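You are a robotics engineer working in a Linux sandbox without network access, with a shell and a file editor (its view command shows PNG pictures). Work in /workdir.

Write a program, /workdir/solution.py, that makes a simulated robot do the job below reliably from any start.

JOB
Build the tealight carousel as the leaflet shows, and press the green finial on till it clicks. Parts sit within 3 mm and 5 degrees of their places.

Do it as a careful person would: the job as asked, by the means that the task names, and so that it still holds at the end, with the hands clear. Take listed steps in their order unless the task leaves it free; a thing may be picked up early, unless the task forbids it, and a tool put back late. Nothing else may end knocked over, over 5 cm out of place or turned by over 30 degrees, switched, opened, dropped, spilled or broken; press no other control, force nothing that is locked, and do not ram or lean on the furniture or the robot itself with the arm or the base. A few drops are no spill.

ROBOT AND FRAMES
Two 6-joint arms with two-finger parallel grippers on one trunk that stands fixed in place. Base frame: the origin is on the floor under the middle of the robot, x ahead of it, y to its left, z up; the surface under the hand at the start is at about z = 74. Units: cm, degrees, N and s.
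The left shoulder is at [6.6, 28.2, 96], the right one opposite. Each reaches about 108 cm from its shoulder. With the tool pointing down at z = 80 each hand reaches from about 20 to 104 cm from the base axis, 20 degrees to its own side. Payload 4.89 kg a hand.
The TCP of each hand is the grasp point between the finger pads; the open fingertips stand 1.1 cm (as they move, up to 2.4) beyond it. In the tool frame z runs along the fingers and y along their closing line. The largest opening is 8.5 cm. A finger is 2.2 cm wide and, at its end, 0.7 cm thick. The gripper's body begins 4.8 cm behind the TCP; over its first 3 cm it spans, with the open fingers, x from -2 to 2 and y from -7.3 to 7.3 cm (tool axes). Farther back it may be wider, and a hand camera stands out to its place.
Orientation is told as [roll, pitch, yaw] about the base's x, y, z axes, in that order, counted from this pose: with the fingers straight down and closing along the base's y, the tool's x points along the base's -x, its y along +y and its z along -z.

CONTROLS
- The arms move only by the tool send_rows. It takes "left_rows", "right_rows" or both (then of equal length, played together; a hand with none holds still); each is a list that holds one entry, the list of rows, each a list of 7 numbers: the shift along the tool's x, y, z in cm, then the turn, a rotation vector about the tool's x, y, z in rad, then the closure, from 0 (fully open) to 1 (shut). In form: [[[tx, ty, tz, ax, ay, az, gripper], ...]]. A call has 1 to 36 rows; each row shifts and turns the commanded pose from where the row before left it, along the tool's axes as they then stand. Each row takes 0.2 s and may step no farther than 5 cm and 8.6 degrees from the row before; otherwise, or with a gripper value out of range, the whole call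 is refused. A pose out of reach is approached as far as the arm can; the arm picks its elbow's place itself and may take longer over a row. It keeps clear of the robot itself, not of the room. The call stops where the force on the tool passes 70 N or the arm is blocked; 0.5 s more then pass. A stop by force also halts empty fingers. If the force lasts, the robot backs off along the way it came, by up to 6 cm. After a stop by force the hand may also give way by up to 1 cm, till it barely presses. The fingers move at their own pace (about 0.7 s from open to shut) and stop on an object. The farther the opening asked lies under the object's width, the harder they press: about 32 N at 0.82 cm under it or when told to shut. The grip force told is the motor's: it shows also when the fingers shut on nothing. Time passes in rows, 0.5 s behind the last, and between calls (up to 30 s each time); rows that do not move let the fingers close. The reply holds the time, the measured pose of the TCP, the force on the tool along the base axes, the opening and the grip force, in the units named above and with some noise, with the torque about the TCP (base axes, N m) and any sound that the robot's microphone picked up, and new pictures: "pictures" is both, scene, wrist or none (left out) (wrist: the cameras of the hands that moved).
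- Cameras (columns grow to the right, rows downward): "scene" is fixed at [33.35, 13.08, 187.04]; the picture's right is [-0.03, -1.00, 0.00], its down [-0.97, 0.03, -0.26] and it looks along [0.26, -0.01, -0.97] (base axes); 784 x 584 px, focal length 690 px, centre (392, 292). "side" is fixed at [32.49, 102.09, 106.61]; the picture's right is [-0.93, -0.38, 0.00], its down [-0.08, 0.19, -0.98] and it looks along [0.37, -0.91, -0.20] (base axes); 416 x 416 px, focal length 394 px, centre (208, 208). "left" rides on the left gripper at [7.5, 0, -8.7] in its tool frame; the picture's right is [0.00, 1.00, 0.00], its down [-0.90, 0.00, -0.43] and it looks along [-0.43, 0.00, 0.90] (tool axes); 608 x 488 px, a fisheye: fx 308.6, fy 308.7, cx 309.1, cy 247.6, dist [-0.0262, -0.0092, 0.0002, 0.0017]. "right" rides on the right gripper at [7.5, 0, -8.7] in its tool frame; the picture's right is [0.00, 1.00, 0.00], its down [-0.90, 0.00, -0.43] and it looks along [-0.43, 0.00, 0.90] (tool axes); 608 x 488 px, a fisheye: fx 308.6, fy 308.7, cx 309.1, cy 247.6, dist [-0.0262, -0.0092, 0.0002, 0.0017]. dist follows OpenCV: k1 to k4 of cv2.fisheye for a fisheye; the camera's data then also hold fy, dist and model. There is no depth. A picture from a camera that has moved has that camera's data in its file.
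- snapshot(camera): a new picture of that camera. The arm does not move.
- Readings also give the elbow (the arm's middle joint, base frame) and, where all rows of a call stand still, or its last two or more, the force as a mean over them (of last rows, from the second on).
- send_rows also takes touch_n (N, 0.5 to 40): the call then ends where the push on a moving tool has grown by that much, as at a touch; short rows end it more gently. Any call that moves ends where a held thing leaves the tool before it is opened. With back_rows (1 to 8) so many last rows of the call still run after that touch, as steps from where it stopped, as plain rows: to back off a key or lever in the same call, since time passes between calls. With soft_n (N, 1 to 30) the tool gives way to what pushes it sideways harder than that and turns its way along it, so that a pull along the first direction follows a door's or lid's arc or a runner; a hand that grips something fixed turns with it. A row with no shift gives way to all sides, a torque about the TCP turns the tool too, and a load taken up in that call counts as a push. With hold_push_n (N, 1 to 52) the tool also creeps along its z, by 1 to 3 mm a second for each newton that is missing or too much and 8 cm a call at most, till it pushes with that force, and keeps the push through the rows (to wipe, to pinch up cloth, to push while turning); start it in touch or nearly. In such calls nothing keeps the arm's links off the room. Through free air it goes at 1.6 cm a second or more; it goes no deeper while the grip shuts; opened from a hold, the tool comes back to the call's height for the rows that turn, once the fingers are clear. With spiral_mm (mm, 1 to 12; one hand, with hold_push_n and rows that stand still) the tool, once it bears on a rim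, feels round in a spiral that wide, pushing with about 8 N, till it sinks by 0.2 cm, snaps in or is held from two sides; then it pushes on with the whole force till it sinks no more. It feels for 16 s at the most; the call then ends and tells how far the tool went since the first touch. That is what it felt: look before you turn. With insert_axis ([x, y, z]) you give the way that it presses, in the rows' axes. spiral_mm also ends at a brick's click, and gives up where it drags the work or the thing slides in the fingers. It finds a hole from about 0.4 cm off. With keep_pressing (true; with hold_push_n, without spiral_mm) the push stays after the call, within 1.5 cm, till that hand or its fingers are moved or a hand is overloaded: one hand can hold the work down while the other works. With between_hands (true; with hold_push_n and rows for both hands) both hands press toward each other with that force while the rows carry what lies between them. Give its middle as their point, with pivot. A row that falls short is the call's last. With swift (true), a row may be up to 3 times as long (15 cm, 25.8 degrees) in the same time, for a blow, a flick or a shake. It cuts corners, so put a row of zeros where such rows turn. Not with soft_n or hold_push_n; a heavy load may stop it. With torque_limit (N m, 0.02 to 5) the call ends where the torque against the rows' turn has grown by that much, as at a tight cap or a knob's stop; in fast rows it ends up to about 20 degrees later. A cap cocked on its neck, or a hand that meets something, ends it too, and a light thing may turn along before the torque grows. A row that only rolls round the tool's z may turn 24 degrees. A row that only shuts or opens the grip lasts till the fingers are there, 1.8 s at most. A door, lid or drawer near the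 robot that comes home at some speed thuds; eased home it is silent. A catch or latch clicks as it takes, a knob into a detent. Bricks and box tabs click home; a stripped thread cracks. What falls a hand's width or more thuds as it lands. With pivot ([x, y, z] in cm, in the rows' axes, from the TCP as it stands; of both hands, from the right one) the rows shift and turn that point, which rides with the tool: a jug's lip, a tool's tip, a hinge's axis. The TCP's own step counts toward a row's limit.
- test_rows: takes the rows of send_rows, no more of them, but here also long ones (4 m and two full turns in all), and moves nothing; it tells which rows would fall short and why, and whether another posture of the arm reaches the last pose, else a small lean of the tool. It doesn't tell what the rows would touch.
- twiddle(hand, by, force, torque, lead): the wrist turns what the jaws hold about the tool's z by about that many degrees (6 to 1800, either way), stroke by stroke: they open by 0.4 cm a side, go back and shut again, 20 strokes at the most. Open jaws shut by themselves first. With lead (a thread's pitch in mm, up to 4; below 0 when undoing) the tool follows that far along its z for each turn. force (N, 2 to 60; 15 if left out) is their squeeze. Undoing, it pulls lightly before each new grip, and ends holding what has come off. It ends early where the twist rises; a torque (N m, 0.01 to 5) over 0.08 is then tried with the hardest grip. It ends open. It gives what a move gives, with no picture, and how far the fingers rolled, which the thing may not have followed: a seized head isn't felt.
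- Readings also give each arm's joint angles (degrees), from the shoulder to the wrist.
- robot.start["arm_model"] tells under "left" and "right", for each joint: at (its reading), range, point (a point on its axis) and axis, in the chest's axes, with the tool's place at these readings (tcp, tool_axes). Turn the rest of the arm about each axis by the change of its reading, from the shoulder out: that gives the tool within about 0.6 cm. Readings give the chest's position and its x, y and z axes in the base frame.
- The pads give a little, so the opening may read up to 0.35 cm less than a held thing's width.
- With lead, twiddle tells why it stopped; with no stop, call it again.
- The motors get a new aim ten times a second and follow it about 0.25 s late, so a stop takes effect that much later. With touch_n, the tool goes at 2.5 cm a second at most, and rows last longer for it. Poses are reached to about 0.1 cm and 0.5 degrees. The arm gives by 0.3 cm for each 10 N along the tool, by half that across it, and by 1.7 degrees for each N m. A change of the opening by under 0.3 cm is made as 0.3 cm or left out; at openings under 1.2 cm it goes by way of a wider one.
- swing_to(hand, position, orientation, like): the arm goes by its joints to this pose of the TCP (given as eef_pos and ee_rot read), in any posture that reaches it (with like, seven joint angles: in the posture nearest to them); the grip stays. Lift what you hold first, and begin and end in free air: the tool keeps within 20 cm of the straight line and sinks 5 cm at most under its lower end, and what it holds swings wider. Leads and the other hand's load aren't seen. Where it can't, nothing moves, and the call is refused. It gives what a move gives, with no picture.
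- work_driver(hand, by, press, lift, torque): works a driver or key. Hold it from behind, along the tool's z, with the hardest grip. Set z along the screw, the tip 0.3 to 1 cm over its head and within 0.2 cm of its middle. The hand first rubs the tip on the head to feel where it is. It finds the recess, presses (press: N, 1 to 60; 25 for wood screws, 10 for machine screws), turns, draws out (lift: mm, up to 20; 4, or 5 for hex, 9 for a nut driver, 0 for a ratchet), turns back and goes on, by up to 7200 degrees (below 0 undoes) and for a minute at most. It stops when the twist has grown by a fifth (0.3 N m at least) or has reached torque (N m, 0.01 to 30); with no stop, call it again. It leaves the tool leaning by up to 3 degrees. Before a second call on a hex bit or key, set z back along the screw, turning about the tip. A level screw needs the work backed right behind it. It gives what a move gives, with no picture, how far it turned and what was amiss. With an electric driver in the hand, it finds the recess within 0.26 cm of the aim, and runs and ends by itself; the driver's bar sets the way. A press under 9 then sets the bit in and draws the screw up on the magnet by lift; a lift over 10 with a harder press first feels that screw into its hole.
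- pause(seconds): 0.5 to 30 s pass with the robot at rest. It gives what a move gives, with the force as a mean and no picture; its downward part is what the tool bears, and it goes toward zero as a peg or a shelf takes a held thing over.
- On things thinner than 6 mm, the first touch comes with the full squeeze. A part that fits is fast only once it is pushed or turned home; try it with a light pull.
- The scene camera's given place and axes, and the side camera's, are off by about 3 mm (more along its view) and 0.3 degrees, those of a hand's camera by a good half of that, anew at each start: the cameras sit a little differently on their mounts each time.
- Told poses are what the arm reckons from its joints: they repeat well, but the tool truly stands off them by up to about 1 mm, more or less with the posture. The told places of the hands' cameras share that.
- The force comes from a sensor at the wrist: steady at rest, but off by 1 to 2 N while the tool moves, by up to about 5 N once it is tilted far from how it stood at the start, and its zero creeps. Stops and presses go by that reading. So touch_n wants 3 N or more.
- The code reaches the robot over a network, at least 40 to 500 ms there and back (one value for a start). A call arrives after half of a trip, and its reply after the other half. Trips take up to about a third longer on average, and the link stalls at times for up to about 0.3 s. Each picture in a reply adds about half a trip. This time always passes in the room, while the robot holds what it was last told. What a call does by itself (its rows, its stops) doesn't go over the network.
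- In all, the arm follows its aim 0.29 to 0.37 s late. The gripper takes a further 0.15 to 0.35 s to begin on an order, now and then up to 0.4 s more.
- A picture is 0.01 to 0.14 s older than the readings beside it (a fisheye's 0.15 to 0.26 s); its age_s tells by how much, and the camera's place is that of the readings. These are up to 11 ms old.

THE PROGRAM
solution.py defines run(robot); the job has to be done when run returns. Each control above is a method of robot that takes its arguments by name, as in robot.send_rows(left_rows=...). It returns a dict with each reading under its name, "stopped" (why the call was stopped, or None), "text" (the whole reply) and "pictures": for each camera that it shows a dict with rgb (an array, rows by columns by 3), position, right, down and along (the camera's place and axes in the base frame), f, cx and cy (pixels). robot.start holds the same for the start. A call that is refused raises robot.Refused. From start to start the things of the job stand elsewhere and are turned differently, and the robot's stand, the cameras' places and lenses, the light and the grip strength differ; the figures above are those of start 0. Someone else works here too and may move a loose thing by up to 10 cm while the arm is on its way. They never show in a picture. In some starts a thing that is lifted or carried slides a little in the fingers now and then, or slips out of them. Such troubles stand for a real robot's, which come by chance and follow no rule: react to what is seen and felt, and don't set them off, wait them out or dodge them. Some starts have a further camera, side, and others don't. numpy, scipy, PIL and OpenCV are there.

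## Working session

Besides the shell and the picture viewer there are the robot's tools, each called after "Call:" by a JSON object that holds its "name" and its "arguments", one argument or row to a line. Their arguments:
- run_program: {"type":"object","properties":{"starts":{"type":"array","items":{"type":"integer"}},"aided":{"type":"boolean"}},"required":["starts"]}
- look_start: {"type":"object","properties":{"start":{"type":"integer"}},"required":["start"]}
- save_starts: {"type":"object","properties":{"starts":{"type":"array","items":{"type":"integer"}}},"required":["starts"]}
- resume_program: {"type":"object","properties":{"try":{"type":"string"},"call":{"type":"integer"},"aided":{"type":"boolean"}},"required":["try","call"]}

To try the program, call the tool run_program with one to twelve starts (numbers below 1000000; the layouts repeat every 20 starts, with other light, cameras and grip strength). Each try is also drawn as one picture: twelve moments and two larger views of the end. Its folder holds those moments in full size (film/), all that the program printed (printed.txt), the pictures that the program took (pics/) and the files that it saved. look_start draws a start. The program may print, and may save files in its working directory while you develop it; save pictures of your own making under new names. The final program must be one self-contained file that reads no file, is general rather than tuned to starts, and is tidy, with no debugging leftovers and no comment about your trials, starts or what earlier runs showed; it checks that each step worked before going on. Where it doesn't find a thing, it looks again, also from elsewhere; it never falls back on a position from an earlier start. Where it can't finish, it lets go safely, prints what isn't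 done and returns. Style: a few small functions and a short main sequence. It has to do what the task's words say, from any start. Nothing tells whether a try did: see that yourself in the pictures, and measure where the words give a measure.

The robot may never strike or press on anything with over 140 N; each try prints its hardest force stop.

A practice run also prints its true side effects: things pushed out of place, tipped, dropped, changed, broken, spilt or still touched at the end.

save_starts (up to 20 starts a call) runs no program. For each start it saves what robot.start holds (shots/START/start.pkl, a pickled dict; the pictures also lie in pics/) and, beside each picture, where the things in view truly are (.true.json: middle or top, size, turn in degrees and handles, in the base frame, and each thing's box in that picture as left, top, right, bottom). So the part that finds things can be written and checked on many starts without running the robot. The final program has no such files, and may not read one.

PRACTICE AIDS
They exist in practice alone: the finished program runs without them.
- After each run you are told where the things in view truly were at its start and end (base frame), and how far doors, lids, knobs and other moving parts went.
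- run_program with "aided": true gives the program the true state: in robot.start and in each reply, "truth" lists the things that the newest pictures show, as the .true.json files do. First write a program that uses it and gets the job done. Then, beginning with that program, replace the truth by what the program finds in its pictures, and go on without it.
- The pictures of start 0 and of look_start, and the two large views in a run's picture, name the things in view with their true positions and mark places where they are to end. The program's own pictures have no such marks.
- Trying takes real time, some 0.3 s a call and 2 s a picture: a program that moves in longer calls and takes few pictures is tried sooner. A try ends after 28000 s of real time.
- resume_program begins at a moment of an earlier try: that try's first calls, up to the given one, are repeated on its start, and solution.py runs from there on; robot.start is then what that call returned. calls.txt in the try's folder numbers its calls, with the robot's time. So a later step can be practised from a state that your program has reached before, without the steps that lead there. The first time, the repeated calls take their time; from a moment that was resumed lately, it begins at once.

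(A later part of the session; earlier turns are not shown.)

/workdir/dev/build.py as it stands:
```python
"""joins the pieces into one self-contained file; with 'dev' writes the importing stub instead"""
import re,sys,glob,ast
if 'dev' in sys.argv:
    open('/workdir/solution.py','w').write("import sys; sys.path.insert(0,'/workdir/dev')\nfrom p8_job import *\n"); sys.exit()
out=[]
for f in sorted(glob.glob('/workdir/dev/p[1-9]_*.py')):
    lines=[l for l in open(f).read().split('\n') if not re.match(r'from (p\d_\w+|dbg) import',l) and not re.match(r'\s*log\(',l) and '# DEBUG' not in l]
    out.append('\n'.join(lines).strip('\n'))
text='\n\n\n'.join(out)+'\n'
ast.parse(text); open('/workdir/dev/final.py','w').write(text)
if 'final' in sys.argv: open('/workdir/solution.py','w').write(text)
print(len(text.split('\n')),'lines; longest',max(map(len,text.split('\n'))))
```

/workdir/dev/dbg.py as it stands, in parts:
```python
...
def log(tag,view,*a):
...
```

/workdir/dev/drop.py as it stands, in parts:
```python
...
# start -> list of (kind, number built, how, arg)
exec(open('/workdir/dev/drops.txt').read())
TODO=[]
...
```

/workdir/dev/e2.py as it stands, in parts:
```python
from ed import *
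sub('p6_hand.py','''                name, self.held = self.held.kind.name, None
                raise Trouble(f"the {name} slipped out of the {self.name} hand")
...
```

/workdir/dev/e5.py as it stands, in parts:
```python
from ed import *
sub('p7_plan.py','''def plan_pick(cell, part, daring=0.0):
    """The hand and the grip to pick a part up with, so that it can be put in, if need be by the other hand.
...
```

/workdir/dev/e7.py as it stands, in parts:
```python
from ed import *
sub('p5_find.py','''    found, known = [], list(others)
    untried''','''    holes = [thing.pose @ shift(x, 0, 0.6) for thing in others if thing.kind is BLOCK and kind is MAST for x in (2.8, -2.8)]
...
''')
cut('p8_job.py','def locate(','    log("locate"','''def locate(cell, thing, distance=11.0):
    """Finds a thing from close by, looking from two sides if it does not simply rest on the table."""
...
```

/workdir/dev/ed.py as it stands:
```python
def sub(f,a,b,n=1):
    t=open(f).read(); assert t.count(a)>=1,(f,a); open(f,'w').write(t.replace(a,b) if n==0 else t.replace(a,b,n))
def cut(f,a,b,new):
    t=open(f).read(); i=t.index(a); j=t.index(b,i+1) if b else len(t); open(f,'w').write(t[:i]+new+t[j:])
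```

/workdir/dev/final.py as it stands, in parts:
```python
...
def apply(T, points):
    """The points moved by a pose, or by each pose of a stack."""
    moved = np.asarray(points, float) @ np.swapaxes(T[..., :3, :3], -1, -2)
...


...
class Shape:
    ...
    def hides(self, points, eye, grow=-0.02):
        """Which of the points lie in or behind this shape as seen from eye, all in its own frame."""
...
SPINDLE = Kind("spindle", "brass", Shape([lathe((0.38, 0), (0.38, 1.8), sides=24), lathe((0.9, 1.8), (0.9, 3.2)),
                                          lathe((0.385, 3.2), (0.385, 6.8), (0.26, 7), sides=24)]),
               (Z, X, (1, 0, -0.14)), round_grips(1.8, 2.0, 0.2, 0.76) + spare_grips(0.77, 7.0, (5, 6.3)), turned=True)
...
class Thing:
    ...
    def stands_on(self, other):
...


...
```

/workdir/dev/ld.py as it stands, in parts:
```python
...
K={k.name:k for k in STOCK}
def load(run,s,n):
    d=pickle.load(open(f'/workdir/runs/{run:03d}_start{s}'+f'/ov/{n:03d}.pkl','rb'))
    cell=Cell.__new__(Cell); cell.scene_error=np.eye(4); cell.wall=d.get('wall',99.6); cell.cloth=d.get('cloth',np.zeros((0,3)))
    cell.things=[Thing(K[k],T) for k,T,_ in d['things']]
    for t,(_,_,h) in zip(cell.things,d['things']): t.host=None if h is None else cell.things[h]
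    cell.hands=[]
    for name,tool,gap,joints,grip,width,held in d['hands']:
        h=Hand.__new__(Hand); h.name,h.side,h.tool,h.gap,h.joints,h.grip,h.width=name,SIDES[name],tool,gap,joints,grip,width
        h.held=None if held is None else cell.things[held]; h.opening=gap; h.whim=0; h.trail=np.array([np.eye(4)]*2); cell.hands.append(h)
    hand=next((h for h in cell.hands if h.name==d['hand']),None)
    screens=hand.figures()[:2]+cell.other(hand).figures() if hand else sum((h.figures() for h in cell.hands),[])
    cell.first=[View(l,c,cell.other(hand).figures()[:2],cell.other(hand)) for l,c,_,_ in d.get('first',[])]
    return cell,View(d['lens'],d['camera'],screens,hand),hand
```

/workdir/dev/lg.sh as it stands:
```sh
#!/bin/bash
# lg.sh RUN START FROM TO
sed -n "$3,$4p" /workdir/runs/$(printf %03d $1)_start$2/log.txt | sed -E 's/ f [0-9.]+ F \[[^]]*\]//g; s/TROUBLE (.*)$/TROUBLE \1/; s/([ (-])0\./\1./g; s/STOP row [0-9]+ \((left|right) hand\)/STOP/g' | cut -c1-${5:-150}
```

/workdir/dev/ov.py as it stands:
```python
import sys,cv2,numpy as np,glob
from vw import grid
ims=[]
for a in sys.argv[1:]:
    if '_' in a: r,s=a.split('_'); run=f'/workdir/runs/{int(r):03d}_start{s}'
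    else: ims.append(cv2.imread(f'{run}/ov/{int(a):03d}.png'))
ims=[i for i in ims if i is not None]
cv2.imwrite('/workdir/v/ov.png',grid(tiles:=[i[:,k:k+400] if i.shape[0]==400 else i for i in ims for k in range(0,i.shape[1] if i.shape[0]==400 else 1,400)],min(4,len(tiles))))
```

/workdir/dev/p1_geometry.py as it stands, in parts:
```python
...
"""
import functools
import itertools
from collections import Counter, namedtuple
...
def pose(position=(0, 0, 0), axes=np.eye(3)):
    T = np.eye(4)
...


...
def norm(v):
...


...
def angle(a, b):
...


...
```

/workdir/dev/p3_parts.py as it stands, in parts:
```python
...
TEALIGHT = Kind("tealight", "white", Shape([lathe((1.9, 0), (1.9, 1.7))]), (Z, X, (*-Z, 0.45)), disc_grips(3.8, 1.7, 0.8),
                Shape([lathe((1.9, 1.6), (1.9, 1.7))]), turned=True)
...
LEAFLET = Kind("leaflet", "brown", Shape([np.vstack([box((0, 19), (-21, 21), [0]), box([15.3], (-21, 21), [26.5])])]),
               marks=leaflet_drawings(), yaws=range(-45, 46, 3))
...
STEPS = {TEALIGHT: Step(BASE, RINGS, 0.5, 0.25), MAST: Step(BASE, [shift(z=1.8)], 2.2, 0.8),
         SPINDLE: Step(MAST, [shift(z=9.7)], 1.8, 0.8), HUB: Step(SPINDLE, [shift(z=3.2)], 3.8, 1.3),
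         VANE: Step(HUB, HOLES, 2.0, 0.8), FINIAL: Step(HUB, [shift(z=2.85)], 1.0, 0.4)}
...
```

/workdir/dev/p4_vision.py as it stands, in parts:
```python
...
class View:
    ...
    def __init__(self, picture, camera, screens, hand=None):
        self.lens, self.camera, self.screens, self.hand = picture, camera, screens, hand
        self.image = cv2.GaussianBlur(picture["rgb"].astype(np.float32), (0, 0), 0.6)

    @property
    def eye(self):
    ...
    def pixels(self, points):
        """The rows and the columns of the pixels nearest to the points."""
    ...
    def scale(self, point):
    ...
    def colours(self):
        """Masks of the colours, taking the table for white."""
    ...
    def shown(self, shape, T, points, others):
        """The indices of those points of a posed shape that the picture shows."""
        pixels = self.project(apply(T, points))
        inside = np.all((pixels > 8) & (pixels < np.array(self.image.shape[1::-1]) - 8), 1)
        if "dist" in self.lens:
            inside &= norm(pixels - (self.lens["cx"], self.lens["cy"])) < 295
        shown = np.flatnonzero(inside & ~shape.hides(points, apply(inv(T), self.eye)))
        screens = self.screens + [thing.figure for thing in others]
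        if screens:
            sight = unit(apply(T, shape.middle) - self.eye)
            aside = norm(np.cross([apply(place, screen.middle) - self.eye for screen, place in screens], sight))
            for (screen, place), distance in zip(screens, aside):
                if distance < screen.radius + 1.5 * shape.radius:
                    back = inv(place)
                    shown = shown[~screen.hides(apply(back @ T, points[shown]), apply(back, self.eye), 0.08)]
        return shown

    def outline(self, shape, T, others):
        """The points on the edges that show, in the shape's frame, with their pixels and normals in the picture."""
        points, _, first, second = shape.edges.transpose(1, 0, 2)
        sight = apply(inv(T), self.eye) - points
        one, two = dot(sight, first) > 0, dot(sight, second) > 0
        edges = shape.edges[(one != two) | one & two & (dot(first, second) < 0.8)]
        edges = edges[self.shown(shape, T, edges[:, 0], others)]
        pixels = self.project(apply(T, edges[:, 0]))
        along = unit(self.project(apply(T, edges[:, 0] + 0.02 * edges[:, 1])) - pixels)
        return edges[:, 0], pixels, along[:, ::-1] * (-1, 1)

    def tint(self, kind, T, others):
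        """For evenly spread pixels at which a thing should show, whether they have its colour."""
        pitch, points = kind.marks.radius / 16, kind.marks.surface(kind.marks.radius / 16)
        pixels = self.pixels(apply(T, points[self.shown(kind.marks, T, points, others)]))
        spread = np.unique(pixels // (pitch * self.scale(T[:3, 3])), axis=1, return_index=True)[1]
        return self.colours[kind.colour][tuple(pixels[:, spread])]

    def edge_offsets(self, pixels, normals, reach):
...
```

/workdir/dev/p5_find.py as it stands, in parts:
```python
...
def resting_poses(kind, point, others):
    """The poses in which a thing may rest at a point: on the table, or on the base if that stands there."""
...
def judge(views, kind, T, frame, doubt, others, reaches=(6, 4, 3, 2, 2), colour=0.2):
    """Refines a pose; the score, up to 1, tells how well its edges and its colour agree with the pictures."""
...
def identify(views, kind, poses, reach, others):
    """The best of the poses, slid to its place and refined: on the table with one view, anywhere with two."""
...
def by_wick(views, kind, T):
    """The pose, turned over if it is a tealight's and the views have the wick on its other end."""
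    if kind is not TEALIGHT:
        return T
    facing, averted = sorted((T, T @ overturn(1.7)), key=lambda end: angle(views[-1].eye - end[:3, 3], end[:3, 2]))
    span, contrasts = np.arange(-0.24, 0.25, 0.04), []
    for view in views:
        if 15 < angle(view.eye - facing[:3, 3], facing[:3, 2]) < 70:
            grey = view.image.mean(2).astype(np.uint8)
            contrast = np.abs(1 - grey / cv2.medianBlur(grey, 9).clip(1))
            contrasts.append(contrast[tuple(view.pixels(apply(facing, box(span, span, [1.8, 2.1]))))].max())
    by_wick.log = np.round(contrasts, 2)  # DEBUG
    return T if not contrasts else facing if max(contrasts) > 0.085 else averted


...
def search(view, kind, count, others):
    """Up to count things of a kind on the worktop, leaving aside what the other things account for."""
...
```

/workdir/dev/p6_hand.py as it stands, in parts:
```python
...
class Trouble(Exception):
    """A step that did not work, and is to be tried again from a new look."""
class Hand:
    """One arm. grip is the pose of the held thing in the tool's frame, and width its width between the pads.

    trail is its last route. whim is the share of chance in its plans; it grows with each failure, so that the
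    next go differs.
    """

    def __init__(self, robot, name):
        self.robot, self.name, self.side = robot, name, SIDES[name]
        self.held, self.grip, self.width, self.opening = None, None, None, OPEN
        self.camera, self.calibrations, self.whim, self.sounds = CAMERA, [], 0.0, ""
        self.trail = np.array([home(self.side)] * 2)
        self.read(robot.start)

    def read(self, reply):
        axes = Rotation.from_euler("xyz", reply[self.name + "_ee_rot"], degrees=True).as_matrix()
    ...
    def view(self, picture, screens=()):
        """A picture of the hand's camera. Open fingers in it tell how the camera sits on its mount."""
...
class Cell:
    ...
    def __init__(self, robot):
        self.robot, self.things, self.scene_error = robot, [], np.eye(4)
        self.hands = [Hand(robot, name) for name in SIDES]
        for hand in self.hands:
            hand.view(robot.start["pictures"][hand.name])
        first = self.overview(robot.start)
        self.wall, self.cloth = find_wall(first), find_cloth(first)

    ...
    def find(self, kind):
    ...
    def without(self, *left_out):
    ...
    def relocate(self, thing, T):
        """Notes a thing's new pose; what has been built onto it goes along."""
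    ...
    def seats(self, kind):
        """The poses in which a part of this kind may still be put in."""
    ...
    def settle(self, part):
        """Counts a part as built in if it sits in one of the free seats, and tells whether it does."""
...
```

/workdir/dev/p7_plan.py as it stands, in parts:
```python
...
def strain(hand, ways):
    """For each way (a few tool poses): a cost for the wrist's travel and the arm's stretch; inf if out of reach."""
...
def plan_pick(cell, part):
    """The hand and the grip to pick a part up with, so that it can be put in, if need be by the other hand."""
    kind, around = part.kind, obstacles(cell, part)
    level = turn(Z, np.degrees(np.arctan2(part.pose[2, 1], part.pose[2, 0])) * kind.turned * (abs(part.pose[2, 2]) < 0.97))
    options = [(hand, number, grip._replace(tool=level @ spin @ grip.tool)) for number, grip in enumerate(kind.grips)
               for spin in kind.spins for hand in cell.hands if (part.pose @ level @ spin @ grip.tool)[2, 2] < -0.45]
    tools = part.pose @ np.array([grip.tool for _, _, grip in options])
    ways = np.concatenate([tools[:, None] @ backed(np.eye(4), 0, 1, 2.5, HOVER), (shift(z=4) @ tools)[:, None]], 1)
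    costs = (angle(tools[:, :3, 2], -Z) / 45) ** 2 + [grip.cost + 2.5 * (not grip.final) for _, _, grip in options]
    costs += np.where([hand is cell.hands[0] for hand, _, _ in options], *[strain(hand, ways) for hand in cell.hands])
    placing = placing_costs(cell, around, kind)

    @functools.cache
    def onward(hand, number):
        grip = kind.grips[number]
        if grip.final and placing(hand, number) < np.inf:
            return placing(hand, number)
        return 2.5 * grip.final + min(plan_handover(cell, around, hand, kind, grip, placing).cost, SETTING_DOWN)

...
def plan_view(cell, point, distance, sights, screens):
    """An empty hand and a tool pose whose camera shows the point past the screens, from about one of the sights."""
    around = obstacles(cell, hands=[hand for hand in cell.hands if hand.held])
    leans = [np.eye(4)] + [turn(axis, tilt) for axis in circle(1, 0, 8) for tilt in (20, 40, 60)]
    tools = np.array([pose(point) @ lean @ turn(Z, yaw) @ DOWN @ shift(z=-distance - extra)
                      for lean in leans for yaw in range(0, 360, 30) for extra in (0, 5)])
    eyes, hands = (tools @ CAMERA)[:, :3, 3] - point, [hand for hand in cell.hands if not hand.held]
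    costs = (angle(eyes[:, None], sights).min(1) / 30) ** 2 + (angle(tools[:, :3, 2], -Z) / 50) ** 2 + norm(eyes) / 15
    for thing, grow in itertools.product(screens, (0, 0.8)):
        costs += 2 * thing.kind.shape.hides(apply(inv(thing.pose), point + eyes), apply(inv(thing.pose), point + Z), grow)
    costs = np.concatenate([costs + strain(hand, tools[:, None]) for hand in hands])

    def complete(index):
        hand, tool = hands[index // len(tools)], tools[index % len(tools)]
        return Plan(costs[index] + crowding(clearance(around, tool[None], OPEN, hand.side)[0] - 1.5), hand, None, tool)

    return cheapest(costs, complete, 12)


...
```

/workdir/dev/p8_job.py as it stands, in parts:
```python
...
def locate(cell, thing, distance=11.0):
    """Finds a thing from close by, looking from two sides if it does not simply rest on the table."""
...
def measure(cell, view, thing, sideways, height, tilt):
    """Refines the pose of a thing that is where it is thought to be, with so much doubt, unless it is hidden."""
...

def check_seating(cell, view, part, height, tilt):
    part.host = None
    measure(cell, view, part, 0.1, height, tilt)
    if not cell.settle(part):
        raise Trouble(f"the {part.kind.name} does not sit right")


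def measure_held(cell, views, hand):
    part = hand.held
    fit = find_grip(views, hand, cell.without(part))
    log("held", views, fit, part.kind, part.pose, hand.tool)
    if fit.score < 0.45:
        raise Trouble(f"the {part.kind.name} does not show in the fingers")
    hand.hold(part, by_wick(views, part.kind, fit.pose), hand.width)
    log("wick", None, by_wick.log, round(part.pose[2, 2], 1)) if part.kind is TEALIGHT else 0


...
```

View /workdir/v/ov.png

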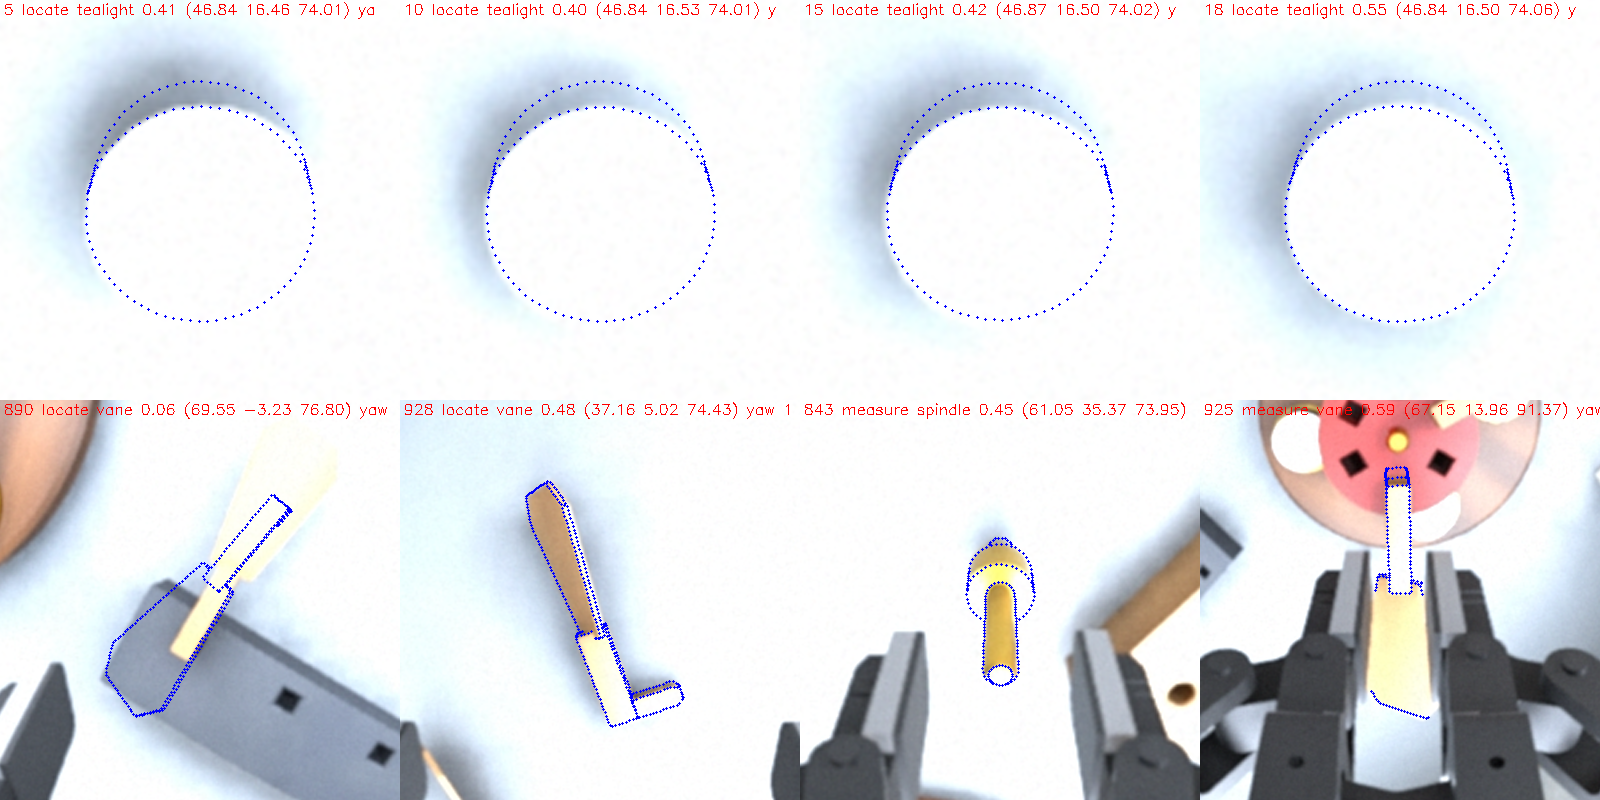

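```bash
cd /workdir/dev; mkdir -p bak7 && cp p?_*.py bak7/
cat > /tmp/e.py <<'EOF'
import sys; sys.path.insert(0,'/workdir/dev')
from ed import *
f='p4_vision.py'
sub(f,'''        self.image = cv2.GaussianBlur(picture["rgb"].astype(np.float32), (0, 0), 0.6)
''','''        self.image = cv2.GaussianBlur(picture["rgb"].astype(np.float32), (0, 0), 0.6)
        self.washed_out = cv2.erode(np.uint8(self.image.min(2) > 245), np.ones((7, 7), np.uint8)) > 0
''')
sub(f,'''        shown = np.flatnonzero(inside & ~shape.hides(points, apply(inv(T), self.eye)))''','''        shown = np.flatnonzero(inside & ~shape.hides(points, apply(inv(T), self.eye)))''')
sub(f,'''        edges = edges[self.shown(shape, T, edges[:, 0], others)]
''','''        edges = edges[self.shown(shape, T, edges[:, 0], others)]
        edges = edges[~self.washed_out[tuple(self.pixels(apply(T, edges[:, 0])))]]
''')
EOF
python /tmp/e.py
cat > t37.py <<'EOF'
# glare at the start pictures of saved starts
import pickle,glob,numpy as np,cv2
R=[]
for f in sorted(glob.glob('../shots/*/start.pkl')):
    d=pickle.load(open(f,'rb'))
    for k,p in d['pictures'].items():
        im=cv2.GaussianBlur(p['rgb'].astype(np.float32),(0,0),.6)
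        R.append(((cv2.erode(np.uint8(im.min(2)>245),np.ones((7,7),np.uint8))>0).mean(),f.split('/')[2],k))
for r in sorted(R)[::-1][:16]: print(r)
print(len(R))
EOF
python t37.py
```

```text
(np.float64(0.4169980856341674), '275', 'left')
(np.float64(0.11700836723372782), '235', 'side')
(np.float64(0.10168962647928995), '227', 'side')
(np.float64(0.08664247411242604), '237', 'side')
(np.float64(0.056923770340236685), '228', 'side')
(np.float64(0.0491442724350014), '241', 'scene')
(np.float64(0.040292682269197584), '297', 'left')
(np.float64(0.039547368604976235), '211', 'scene')
(np.float64(0.03844876991892648), '267', 'scene')
(np.float64(0.03621948964497041), '214', 'side')
(np.float64(0.03542598546267822), '260', 'scene')
(np.float64(0.03480570310315907), '258', 'scene')
(np.float64(0.03474169542709232), '240', 'right')
(np.float64(0.03329212678221974), '255', 'scene')
(np.float64(0.03226778725188706), '17', 'scene')
(np.float64(0.031191029493989376), '5', 'scene')
480
```

```bash
cd /workdir/dev
cat > /tmp/e.py <<'EOF'
import sys; sys.path.insert(0,'/workdir/dev')
from ed import *
f='p4_vision.py'
sub(f,'''        spread = np.unique(pixels // (pitch * self.scale(T[:3, 3])), axis=1, return_index=True)[1]
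        return self.colours[kind.colour][tuple(pixels[:, spread])]
''','''        spread = tuple(pixels[:, np.unique(pixels // (pitch * self.scale(T[:3, 3])), axis=1, return_index=True)[1]])
        coloured, washed_out = self.colours[kind.colour][spread], self.washed_out[spread]
        return coloured | washed_out if kind.colour == "white" else coloured[~washed_out]
''')
sub('p5_find.py','if 15 < angle(view.eye - facing[:3, 3], facing[:3, 2]) < 70:','if 15 < angle(view.eye - facing[:3, 3], facing[:3, 2]) < 70 and view.hand.glare < 0.1:')
f='p6_hand.py'
sub(f,'''    trail is its last route. whim is the share of chance in its plans; it grows with each failure, so that the
    next go differs.
''','''    trail is its last route, and glare the washed-out share of its camera's picture. whim is the share of chance
    in its plans; it grows with each failure, so that the next go differs.
''')
sub(f,'''        self.read(robot.start)
''','''        self.read(robot.start)
        self.glare = self.view(robot.start["pictures"][name]).washed_out.mean()
''')
sub(f,'''        for hand in self.hands:
            hand.view(robot.start["pictures"][hand.name])
''','')
f='p7_plan.py'
sub(f,'''*[strain(hand, ways) for hand in cell.hands])
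''','''*[strain(hand, ways) + 3 * hand.glare for hand in cell.hands])
''')
sub(f,'costs = np.concatenate([costs + strain(hand, tools[:, None]) for hand in hands])','costs = np.concatenate([costs + strain(hand, tools[:, None]) + 10 * hand.glare for hand in hands])')
f='p8_job.py'
cut(f,'def check_seating','def measure_held','''def check_seating(cell, view, part, height, tilt):
    """Makes sure that a part sits in a seat. Where the view leaves doubt, a closer look decides."""
    part.host, seat = None, part.pose
    with contextlib.suppress(Trouble):
        measure(cell, view, part, 0.1, height, tilt)
        if cell.settle(part):
            return
    cell.relocate(part, seat)
    if not (locate(cell, part) and cell.settle(part)):
        raise Trouble(f"the {part.kind.name} does not sit right")


''')
sub('p1_geometry.py','import functools\n','import contextlib\nimport functools\n')
sub('ld.py','h.whim=0;','h.whim=0; h.glare=0;')
EOF
python /tmp/e.py
cat > t38.py <<'EOF'
# replay logged locate/measure/held views with the present code: old score vs new score, pose change
import sys,re,collections
from ld import *
from multiprocessing import Pool
def one(a):
    run,s,l=a; w=l.split(); n=int(w[0]); cell,view,hand=load(run,s,n); kind=K[w[2]]
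    m=re.search(r'\(([-\d.]+) ([-\d.]+) ([-\d.]+)\)',l); p=np.array(m.groups(),float)
    th=min((t for t in cell.things if t.kind is kind),key=lambda t:norm(t.pose[:3,3]-p))
    if w[1]=='locate':
        others=[o for o in cell.things if not o.stands_on(th) and o.kind is not LEAFLET]
        poses=resting_poses(kind,th.middle,others)
        if kind in STEPS: poses+=[q for q in cell.seats(kind) if norm(apply(q,kind.shape.middle)-th.middle)<3]
        fit=identify([view],kind,poses,3,others)
    else:
        T=th.pose; fit=judge([view],kind,T,pose(T[:3,3]),(.3,.3,.03,.3,.3,3),cell.without(th))
    return s,w[1],w[2],hand.name,float(w[3]),fit.score,norm(fit.pose[:3,3]-p),n
if __name__=='__main__':
    run=int(sys.argv[1]); jobs=[]
    for s in sys.argv[3:]:
        jobs+=[(run,int(s),l) for l in open(f'/workdir/runs/{run:03d}_start{s}/log.txt') if l.split()[1] in ('locate','measure')][::int(sys.argv[2])]
    S=collections.defaultdict(list)
    for r in Pool(8).map(one,jobs): S[r[1],r[2],r[3]].append(r)
    for k,v in sorted(S.items()):
        print(*k,len(v),'old',np.percentile([r[4] for r in v],[0,10,50]).round(2),'new',np.percentile([r[5] for r in v],[0,10,50]).round(2),'moved',[(r[0],r[7],round(r[6],2)) for r in v if r[6]>.15 and r[4]>.5][:4])
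EOF
nproc; time OMP_NUM_THREADS=1 python t38.py 25 1 275
```

```text
2
locate base left 1 old [0.68 0.68 0.68] new [0.68 0.68 0.68] moved []
locate hub left 1 old [0.9 0.9 0.9] new [0.9 0.9 0.9] moved []
locate mast left 1 old [0.78 0.78 0.78] new [0.78 0.78 0.78] moved []
locate spindle left 3 old [0.69 0.7  0.76] new [0.69 0.7  0.76] moved []
locate tealight left 129 old [0.07 0.14 0.4 ] new [0.08 0.29 0.6 ] moved [(275, 574, np.float64(2.28))]
locate tealight right 29 old [0.02 0.16 0.33] new [0.02 0.16 0.35] moved []
locate vane left 15 old [-0.03  0.02  0.37] new [-0.02  0.04  0.37] moved [(275, 944, np.float64(1.2))]
locate vane right 8 old [0.04 0.11 0.68] new [0.04 0.11 0.69] moved [(275, 1105, np.float64(3.39)), (275, 1110, np.float64(3.33))]
measure base left 63 old [0.53 0.6  0.69] new [0.52 0.6  0.69] moved []
measure base right 20 old [0.79 0.8  0.88] new [0.74 0.79 0.89] moved []
measure hub left 13 old [0.74 0.76 0.8 ] new [0.73 0.77 0.8 ] moved []
measure hub right 2 old [0.96 0.96 0.96] new [0.96 0.96 0.96] moved []
measure mast left 6 old [0.7  0.72 0.8 ] new [0.7  0.73 0.8 ] moved []
measure spindle left 5 old [0.45 0.47 0.59] new [0.54 0.54 0.61] moved []
measure tealight left 63 old [0.39 0.5  0.63] new [0.52 0.58 0.64] moved [(275, 430, np.float64(0.74)), (275, 781, np.float64(0.45)), (275, 807, np.float64(0.44)), (275, 1070, np.float64(0.61))]
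measure tealight right 11 old [0.22 0.58 0.93] new [0.25 0.57 0.93] moved []
measure vane left 10 old [0.37 0.42 0.56] new [0.4  0.43 0.58] moved []
measure vane right 5 old [0.84 0.84 0.88] new [0.79 0.81 0.88] moved []
real	0m31.911s
user	0m58.600s
sys	0m1.436s
```

```bash
cd /workdir/dev
grep -E "measure vane|locate vane|locate tealight" ../runs/025_start275/log.txt | awk '$4<0.55' | grep vane | head -30; python ov.py 25_275 957 982 944 933 430 781 574 1105
```

```text
890 locate vane 0.06 (69.55 -3.23 76.80) yaw 170.9 tilt 0.1
928 locate vane 0.48 (37.16 5.02 74.43) yaw 141.0 tilt 90.9
933 locate vane 0.39 (36.95 4.63 74.44) yaw 137.9 tilt 90.2
938 locate vane 0.37 (36.91 5.18 74.44) yaw 140.9 tilt 90.1
941 locate vane 0.52 (37.20 5.04 74.41) yaw 141.3 tilt 90.8
944 locate vane 0.53 (37.21 5.00 74.43) yaw 141.1 tilt 91.3
957 measure vane 0.53 (67.08 14.00 91.29) yaw -45.1 tilt 2.5 d [-0.1  -0.01 -0.04]
958 measure vane 0.54 (66.30 17.08 91.33) yaw 74.7 tilt 1.3 d [-0.05 -0.07  0.01]
985 locate vane 0.48 (38.79 -5.50 74.40) yaw 148.9 tilt 91.1
990 locate vane 0.47 (38.87 -5.47 74.40) yaw 149.1 tilt 89.4
995 locate vane 0.44 (38.81 -5.53 74.46) yaw 148.9 tilt 91.1
998 locate vane 0.14 (65.38 14.22 78.60) yaw 129.7 tilt 0.2
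1015 measure vane 0.43 (67.68 15.76 91.40) yaw 15.6 tilt 1.2 d [0.03 0.05 0.11]
1020 measure vane 0.48 (67.17 14.12 91.30) yaw -45.8 tilt 1.9 d [ 0.02  0.04 -0.01]
1033 measure vane 0.37 (66.39 17.02 91.34) yaw 75.0 tilt 1.4 d [ 0.04 -0.02  0.02]
1100 locate vane 0.15 (75.73 16.76 76.26) yaw 133.9 tilt 90.0
1105 locate vane 0.54 (70.72 14.39 78.60) yaw -149.0 tilt 0.1
1110 locate vane 0.53 (70.37 14.96 78.60) yaw -143.1 tilt 0.1
1113 locate vane -0.01 (72.05 -7.32 76.80) yaw 148.9 tilt 0.0
1116 locate vane 0.04 (69.76 0.47 76.80) yaw 71.5 tilt 0.0
1119 locate vane -0.03 (48.64 25.29 76.80) yaw -21.7 tilt 0.1
1122 locate vane 0.15 (66.46 17.64 78.60) yaw -88.4 tilt 0.1
1125 locate vane 0.27 (65.33 8.48 76.29) yaw 38.8 tilt 90.2
1128 locate vane 0.15 (66.66 13.29 78.60) yaw 128.6 tilt 0.0
```

View /workdir/v/ov.png

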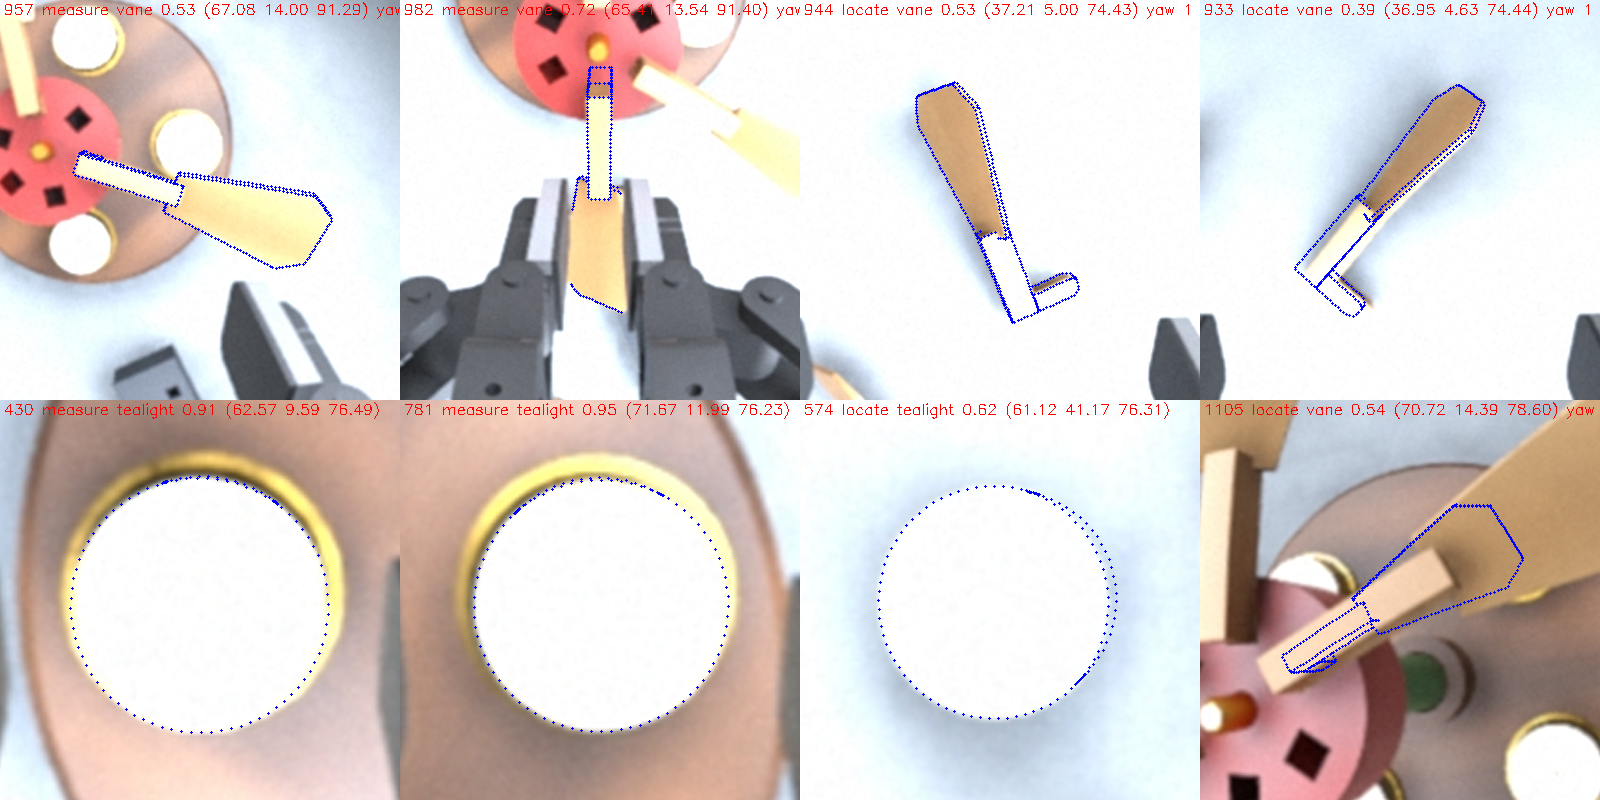

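```bash
cd /workdir/dev
cat > /tmp/e.py <<'EOF'
import sys; sys.path.insert(0,'/workdir/dev')
from ed import *
f='p4_vision.py'
sub(f,'''        coloured, washed_out = self.colours[kind.colour][spread], self.washed_out[spread]
        return coloured | washed_out if kind.colour == "white" else coloured[~washed_out]
''','''        coloured = self.colours[kind.colour][spread] | self.washed_out[spread] & (kind is TEALIGHT)
        return coloured[coloured | (self.image[spread][:, 0] < 250)]
''')
sub(f,'''"""For evenly spread pixels at which a thing should show, whether they have its colour."""''','''"""For evenly spread pixels at which a thing should show, whether they have its colour, unless too bright to tell."""''')
EOF
python /tmp/e.py; sed -i 's/Pool(8)/Pool(2)/' t38.py
OMP_NUM_THREADS=1 python t38.py 25 1 275 | grep -E "vane|spindle"; OMP_NUM_THREADS=1 python t38.py 25 2 297 240 267 213
```

```text
locate spindle left 3 old [0.69 0.7  0.76] new [0.78 0.79 0.82] moved []
locate vane left 15 old [-0.03  0.02  0.37] new [-0.02  0.04  0.44] moved []
locate vane right 8 old [0.04 0.11 0.68] new [0.04 0.12 0.69] moved [(275, 1105, np.float64(3.39)), (275, 1110, np.float64(3.33))]
measure spindle left 5 old [0.45 0.47 0.59] new [0.57 0.58 0.64] moved []
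measure vane left 10 old [0.37 0.42 0.56] new [0.44 0.5  0.66] moved []
measure vane right 5 old [0.84 0.84 0.88] new [0.84 0.84 0.88] moved []
locate base left 4 old [0.88 0.89 0.92] new [0.88 0.89 0.92] moved []
locate finial right 1 old [0.94 0.94 0.94] new [0.94 0.94 0.94] moved []
locate hub left 1 old [0.91 0.91 0.91] new [0.91 0.91 0.91] moved []
locate mast left 1 old [0.75 0.75 0.75] new [0.75 0.75 0.75] moved []
locate spindle left 3 old [0.91 0.91 0.92] new [0.91 0.91 0.92] moved []
locate tealight left 10 old [0.81 0.81 0.9 ] new [0.81 0.81 0.9 ] moved []
locate vane left 6 old [0.65 0.75 0.9 ] new [0.65 0.75 0.9 ] moved []
locate vane right 7 old [0.82 0.86 0.91] new [0.82 0.86 0.91] moved []
measure base left 53 old [0.81 0.86 0.89] new [0.76 0.86 0.89] moved []
measure base right 8 old [0.75 0.82 0.89] new [0.76 0.8  0.88] moved []
measure finial left 2 old [0.9  0.9  0.91] new [0.9  0.9  0.91] moved []
measure finial right 2 old [0.91 0.91 0.92] new [0.92 0.92 0.92] moved []
measure hub left 23 old [0.91 0.93 0.96] new [0.89 0.93 0.96] moved []
measure hub right 15 old [0.87 0.88 0.94] new [0.88 0.89 0.94] moved []
measure mast left 6 old [0.72 0.72 0.82] new [0.72 0.73 0.82] moved []
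measure spindle left 8 old [0.79 0.82 0.89] new [0.47 0.7  0.87] moved [(297, 101, np.float64(0.21)), (297, 109, np.float64(0.37))]
measure tealight left 25 old [0.66 0.76 0.9 ] new [0.67 0.76 0.9 ] moved []
measure tealight right 4 old [0.6  0.6  0.61] new [0.6  0.6  0.61] moved []
measure vane left 27 old [0.55 0.78 0.89] new [0.62 0.71 0.87] moved []
measure vane right 19 old [0.61 0.8  0.9 ] new [0.71 0.81 0.9 ] moved [(240, 209, np.float64(0.19))]
```

```bash
cd /workdir/dev
./lg.sh 25 297 98 112 170; cat > /tmp/t.py <<'EOF'
import sys; sys.path.insert(0,'/workdir/dev')
from ld import *
import p8_job
p8_job.log=lambda tag,view,fit,*a: print(tag,round(fit.score,2),fit.pose[:3,3])
for n in (101,109):
    cell,view,hand=load(25,297,n); p8_job.measure(cell,view,cell.find(SPINDLE),.1,.1,1)
EOF
python /tmp/t.py; python build.py dev
```

```text
98 side mast .76 (62.91 10.64 75.80) yaw .9 tilt 1.0 d [-.04  .02  .02]
99 held spindle .84 d .09 .00 -.01 | .0 -.6 .0
100 in left t=362.6 gap 1.79 STOP: touch a  -.02 -.01 .08 | .1 .2 .0
101 measure spindle .79 (62.67 10.72 85.71) yaw -14.4 tilt .6 d [-.1   .02  .23]
102 seated -.12 .00 .00 | .2 .4 -.2
103 install hub 0 t=366.9
104 locate hub .91 (43.54 6.78 73.98) yaw 59.5 tilt .1
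105 pick .7 left w 5.8 final True tilt 0 in-part 0 at [44.  7. 74.]
106 measure hub .97 (43.59 6.78 73.99) yaw 59.3 tilt .1 d [ .04 -.    .01]
107 taken left t=381.2 gap 5.8 err -.02 .02 -.07 | -.0 -.5 .2
108 measure base .85 (62.75 10.66 74.00) yaw .5 tilt 1.3 d [-.09 -.1  -.02]
109 measure spindle .86 (62.78 10.68 85.49) yaw -14.4 tilt .7 d [0.36 .16 .  ]
110 measure base .84 (62.79 10.69 74.01) yaw .7 tilt 1.3 d [0.04 .04 .01]
111 side spindle .92 (62.81 10.74 85.52) yaw -14.2 tilt .6 d [-.02  .02  .02]
112 held hub .92 d .02 .00 .08 | -.1 .0 -.1
measure 0.83 [62.67 10.72 85.71]
measure 0.88 [62.74 10.67 85.42]
```

Call:
{"name": "run_program", "arguments": {
  "starts": [275,297,240,241]
}}

```text
start 275: the program ran to its end; ended at 1187 s after 557 calls; force stops 0; side effects: none; picture: runs/026_start275/film.png
truly, at the start (base frame, cm): carousel base middle [65.9, 15.3, 76.0], turned 15.0 degrees; tealight middle [42.0, 24.7, 75.1], turned 57.0 degrees; tealight middle [61.0, 41.2, 75.1], turned -98.0 degrees; tealight middle [46.9, 16.5, 75.1], turned 176.0 degrees; tealight middle [50.5, 50.5, 75.1], turned -95.0 degrees; green mast middle [69.4, 40.2, 80.3], turned 75.0 degrees; brass spindle middle [61.0, 35.5, 77.5], turned -173.0 degrees; red hub middle [47.4, -6.9, 75.3], turned 171.0 degrees; wooden vane middle [68.0, -3.0, 76.5], turned 0.0 degrees; wooden vane middle [44.6, -29.6, 75.1], turned -168.0 degrees; wooden vane middle [85.8, -8.1, 75.1], turned 143.0 degrees; wooden vane middle [33.8, 8.0, 75.1], turned 141.0 degrees; wooden vane middle [35.1, -3.0, 75.1], turned 149.0 degrees; wooden vane middle [74.0, -27.7, 75.1], turned 118.0 degrees; green finial middle [48.2, -15.1, 74.9], turned 41.0 degrees; mast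 holder middle [68.7, 37.5, 75.3], turned -105.0 degrees
truly, at the end (base frame, cm): carousel base middle [65.9, 15.3, 76.0], turned 15.0 degrees; tealight middle [62.5, 9.7, 76.9], turned 39.0 degrees; tealight middle [69.3, 21.0, 76.9], turned -125.0 degrees; tealight middle [60.2, 18.6, 76.9], turned 167.0 degrees; tealight middle [71.6, 12.0, 76.9], turned -132.0 degrees; green mast middle [65.9, 15.3, 81.5], turned 50.0 degrees; brass spindle middle [65.9, 15.3, 89.0], turned 176.0 degrees; red hub middle [66.0, 15.3, 90.0], turned 165.0 degrees; wooden vane middle [67.6, 9.1, 91.0], turned -75.0 degrees; wooden vane middle [64.3, 21.5, 91.0], turned 105.0 degrees; wooden vane middle [59.7, 16.9, 91.0], turned 165.0 degrees; wooden vane middle [61.4, 10.7, 91.0], turned -135.0 degrees; wooden vane middle [72.2, 13.7, 91.0], turned -15.0 degrees; wooden vane middle [70.5, 19.9, 91.0], turned 45.0 degrees; green finial middle [65.9, 15.3, 93.1], turned -89.0 degrees; pink tablet middle [31.9, -52.0, 79.0], turned -90.0 degrees
The carousel is built, and the finial has clicked on.

start 297: the program ran to its end; ended at 1321 s after 670 calls; force stops 0; side effects: none; picture: runs/026_start297/film.png
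truly, at the start (base frame, cm): carousel base middle [62.7, 10.7, 76.0], turned -89.0 degrees; tealight middle [72.7, 39.3, 75.1], turned 110.0 degrees; tealight middle [53.5, 27.9, 75.1], turned -138.0 degrees; tealight middle [39.0, 18.7, 75.1], turned 171.0 degrees; tealight middle [63.3, 44.8, 75.1], turned -126.0 degrees; green mast middle [61.3, 32.3, 80.3], turned 87.0 degrees; brass spindle middle [48.9, 22.5, 77.5], turned 18.0 degrees; red hub middle [43.6, 6.8, 75.3], turned -61.0 degrees; wooden vane middle [43.7, -28.0, 75.1], turned -142.0 degrees; wooden vane middle [45.6, -16.3, 75.1], turned 152.0 degrees; wooden vane middle [78.2, -30.8, 75.1], turned -51.0 degrees; wooden vane middle [67.1, -41.7, 75.1], turned 170.0 degrees; wooden vane middle [74.3, -17.5, 75.1], turned -114.0 degrees; wooden vane middle [56.2, -14.1, 75.1], turned 78.0 degrees; green finial middle [45.7, -4.3, 74.9], turned -178.0 degrees; vane holder middle [62.2, -19.5, 75.4], turned -90.0 degrees
truly, at the end (base frame, cm): carousel base middle [62.7, 10.7, 76.0], turned -89.0 degrees; tealight middle [67.4, 6.1, 76.9], turned 81.0 degrees; tealight middle [67.4, 15.5, 76.9], turned -155.0 degrees; tealight middle [58.0, 15.3, 76.9], turned 155.0 degrees; tealight middle [58.1, 6.0, 76.9], turned -163.0 degrees; green mast middle [62.8, 10.7, 81.5], turned 63.0 degrees; brass spindle middle [62.8, 10.7, 89.0], turned 9.0 degrees; red hub middle [62.8, 10.7, 90.0], turned -60.0 degrees; wooden vane middle [65.9, 16.4, 91.0], turned 61.0 degrees; wooden vane middle [69.2, 10.8, 91.0], turned 0.0 degrees; wooden vane middle [59.5, 16.3, 91.0], turned 120.0 degrees; wooden vane middle [56.3, 10.7, 91.0], turned -180.0 degrees; wooden vane middle [66.1, 5.2, 91.0], turned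 -60.0 degrees; wooden vane middle [59.6, 5.1, 91.0], turned -119.0 degrees; green finial middle [62.8, 10.7, 93.1], turned -64.0 degrees; pink tablet middle [31.9, -57.0, 79.0], turned -90.0 degrees
Trouble: the vane slipped out of the right hand.
Trouble: the vane slipped out of the left hand.
Trouble: the vane does not sit right.
The carousel is built, and the finial has clicked on.

start 240: the program ran to its end; ended at 1215 s after 594 calls; force stops 0; side effects: none; picture: runs/026_start240/film.png
truly, at the start (base frame, cm): carousel base middle [63.8, 7.8, 76.0], turned -86.0 degrees; tealight middle [40.6, 22.2, 75.1], turned -24.0 degrees; tealight middle [68.1, 24.7, 75.1], turned 98.0 degrees; tealight middle [80.8, 14.9, 75.1], turned 24.0 degrees; tealight middle [47.6, 10.2, 75.1], turned 122.0 degrees; green mast middle [59.7, 36.8, 80.3], turned 74.0 degrees; brass spindle middle [60.2, 23.4, 77.5], turned -126.0 degrees; red hub middle [37.9, 13.5, 75.3], turned -176.0 degrees; wooden vane middle [55.9, -9.3, 75.1], turned 3.0 degrees; wooden vane middle [83.3, -6.9, 75.1], turned -20.0 degrees; wooden vane middle [84.3, -19.7, 75.1], turned -119.0 degrees; wooden vane middle [35.5, -2.3, 75.1], turned -13.0 degrees; wooden vane middle [46.1, -20.5, 75.1], turned -114.0 degrees; wooden vane middle [48.6, -32.6, 75.1], turned 111.0 degrees; green finial middle [52.1, -17.1, 74.9], turned -34.0 degrees; leaflet middle [89.7, 40.9, 87.3], turned -90.0 degrees
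truly, at the end (base frame, cm): carousel base middle [63.8, 7.8, 76.0], turned -86.0 degrees; tealight middle [59.3, 2.8, 76.9], turned -35.0 degrees; tealight middle [68.2, 12.8, 76.9], turned 86.0 degrees; tealight middle [68.7, 3.4, 76.9], turned 11.0 degrees; tealight middle [58.8, 12.1, 76.9], turned 126.0 degrees; green mast middle [63.8, 7.8, 81.5], turned 45.0 degrees; brass spindle middle [63.8, 7.8, 89.0], turned -166.0 degrees; red hub middle [63.8, 7.8, 90.0], turned -177.0 degrees; wooden vane middle [67.3, 2.4, 91.0], turned -57.0 degrees; wooden vane middle [60.9, 2.1, 91.0], turned -117.0 degrees; wooden vane middle [70.2, 8.1, 91.0], turned 3.0 degrees; wooden vane middle [60.3, 13.2, 91.0], turned 123.0 degrees; wooden vane middle [57.3, 7.5, 91.0], turned -177.0 degrees; wooden vane middle [66.7, 13.6, 91.0], turned 63.0 degrees; green finial middle [63.8, 7.8, 93.1], turned 139.0 degrees; pink tablet middle [31.9, -57.0, 79.0], turned -90.0 degrees
Trouble: the spindle slipped out of the left hand.
Trouble: the hub is not where it was.
The carousel is built, and the finial has clicked on.

start 241: the program ran to its end; ended at 1312 s after 528 calls; force stops 0; side effects: none; picture: runs/026_start241/film.png
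truly, at the start (base frame, cm): carousel base middle [84.0, -2.0, 76.0], turned 9.0 degrees; tealight middle [62.7, 9.0, 75.1], turned 62.0 degrees; tealight middle [67.1, 40.1, 75.1], turned 164.0 degrees; tealight middle [52.2, 18.9, 75.1], turned -83.0 degrees; tealight middle [64.7, 28.4, 75.1], turned -17.0 degrees; green mast middle [73.0, 23.7, 80.3], turned 94.0 degrees; brass spindle middle [68.1, 5.0, 77.5], turned 107.0 degrees; red hub middle [66.8, -1.5, 75.3], turned -85.0 degrees; wooden vane middle [73.3, -40.2, 75.1], turned -109.0 degrees; wooden vane middle [73.0, -17.6, 76.5], turned 0.0 degrees; wooden vane middle [47.1, 2.1, 75.1], turned 5.0 degrees; wooden vane middle [55.0, -32.8, 75.1], turned -110.0 degrees; wooden vane middle [55.2, -11.6, 75.1], turned 90.0 degrees; wooden vane middle [77.1, -26.3, 75.1], turned 170.0 degrees; green finial middle [84.7, -35.0, 74.9], turned 52.0 degrees; vane holder middle [67.2, -24.5, 75.4], turned -90.0 degrees
truly, at the end (base frame, cm): carousel base middle [84.0, -2.0, 76.0], turned 9.0 degrees; tealight middle [78.7, 1.9, 76.9], turned 62.0 degrees; tealight middle [89.4, -5.8, 76.9], turned -155.0 degrees; tealight middle [80.1, -7.3, 76.9], turned -161.0 degrees; tealight middle [87.9, 3.4, 76.9], turned -21.0 degrees; green mast middle [84.0, -1.9, 81.5], turned -48.0 degrees; brass spindle middle [84.0, -1.9, 89.0], turned 66.0 degrees; red hub middle [84.0, -1.9, 90.0], turned -81.0 degrees; wooden vane middle [79.0, -5.9, 91.0], turned -141.0 degrees; wooden vane middle [78.0, 0.4, 91.0], turned 159.0 degrees; wooden vane middle [89.1, 2.1, 91.0], turned 39.0 degrees; wooden vane middle [85.0, -8.3, 91.0], turned -81.0 degrees; wooden vane middle [83.1, 4.4, 91.0], turned 99.0 degrees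; wooden vane middle [90.0, -4.3, 91.0], turned -21.0 degrees; green finial middle [84.0, -1.9, 93.1], turned 159.0 degrees; pink tablet middle [36.9, -62.0, 79.0], turned -90.0 degrees
The carousel is built, and the finial has clicked on.
```

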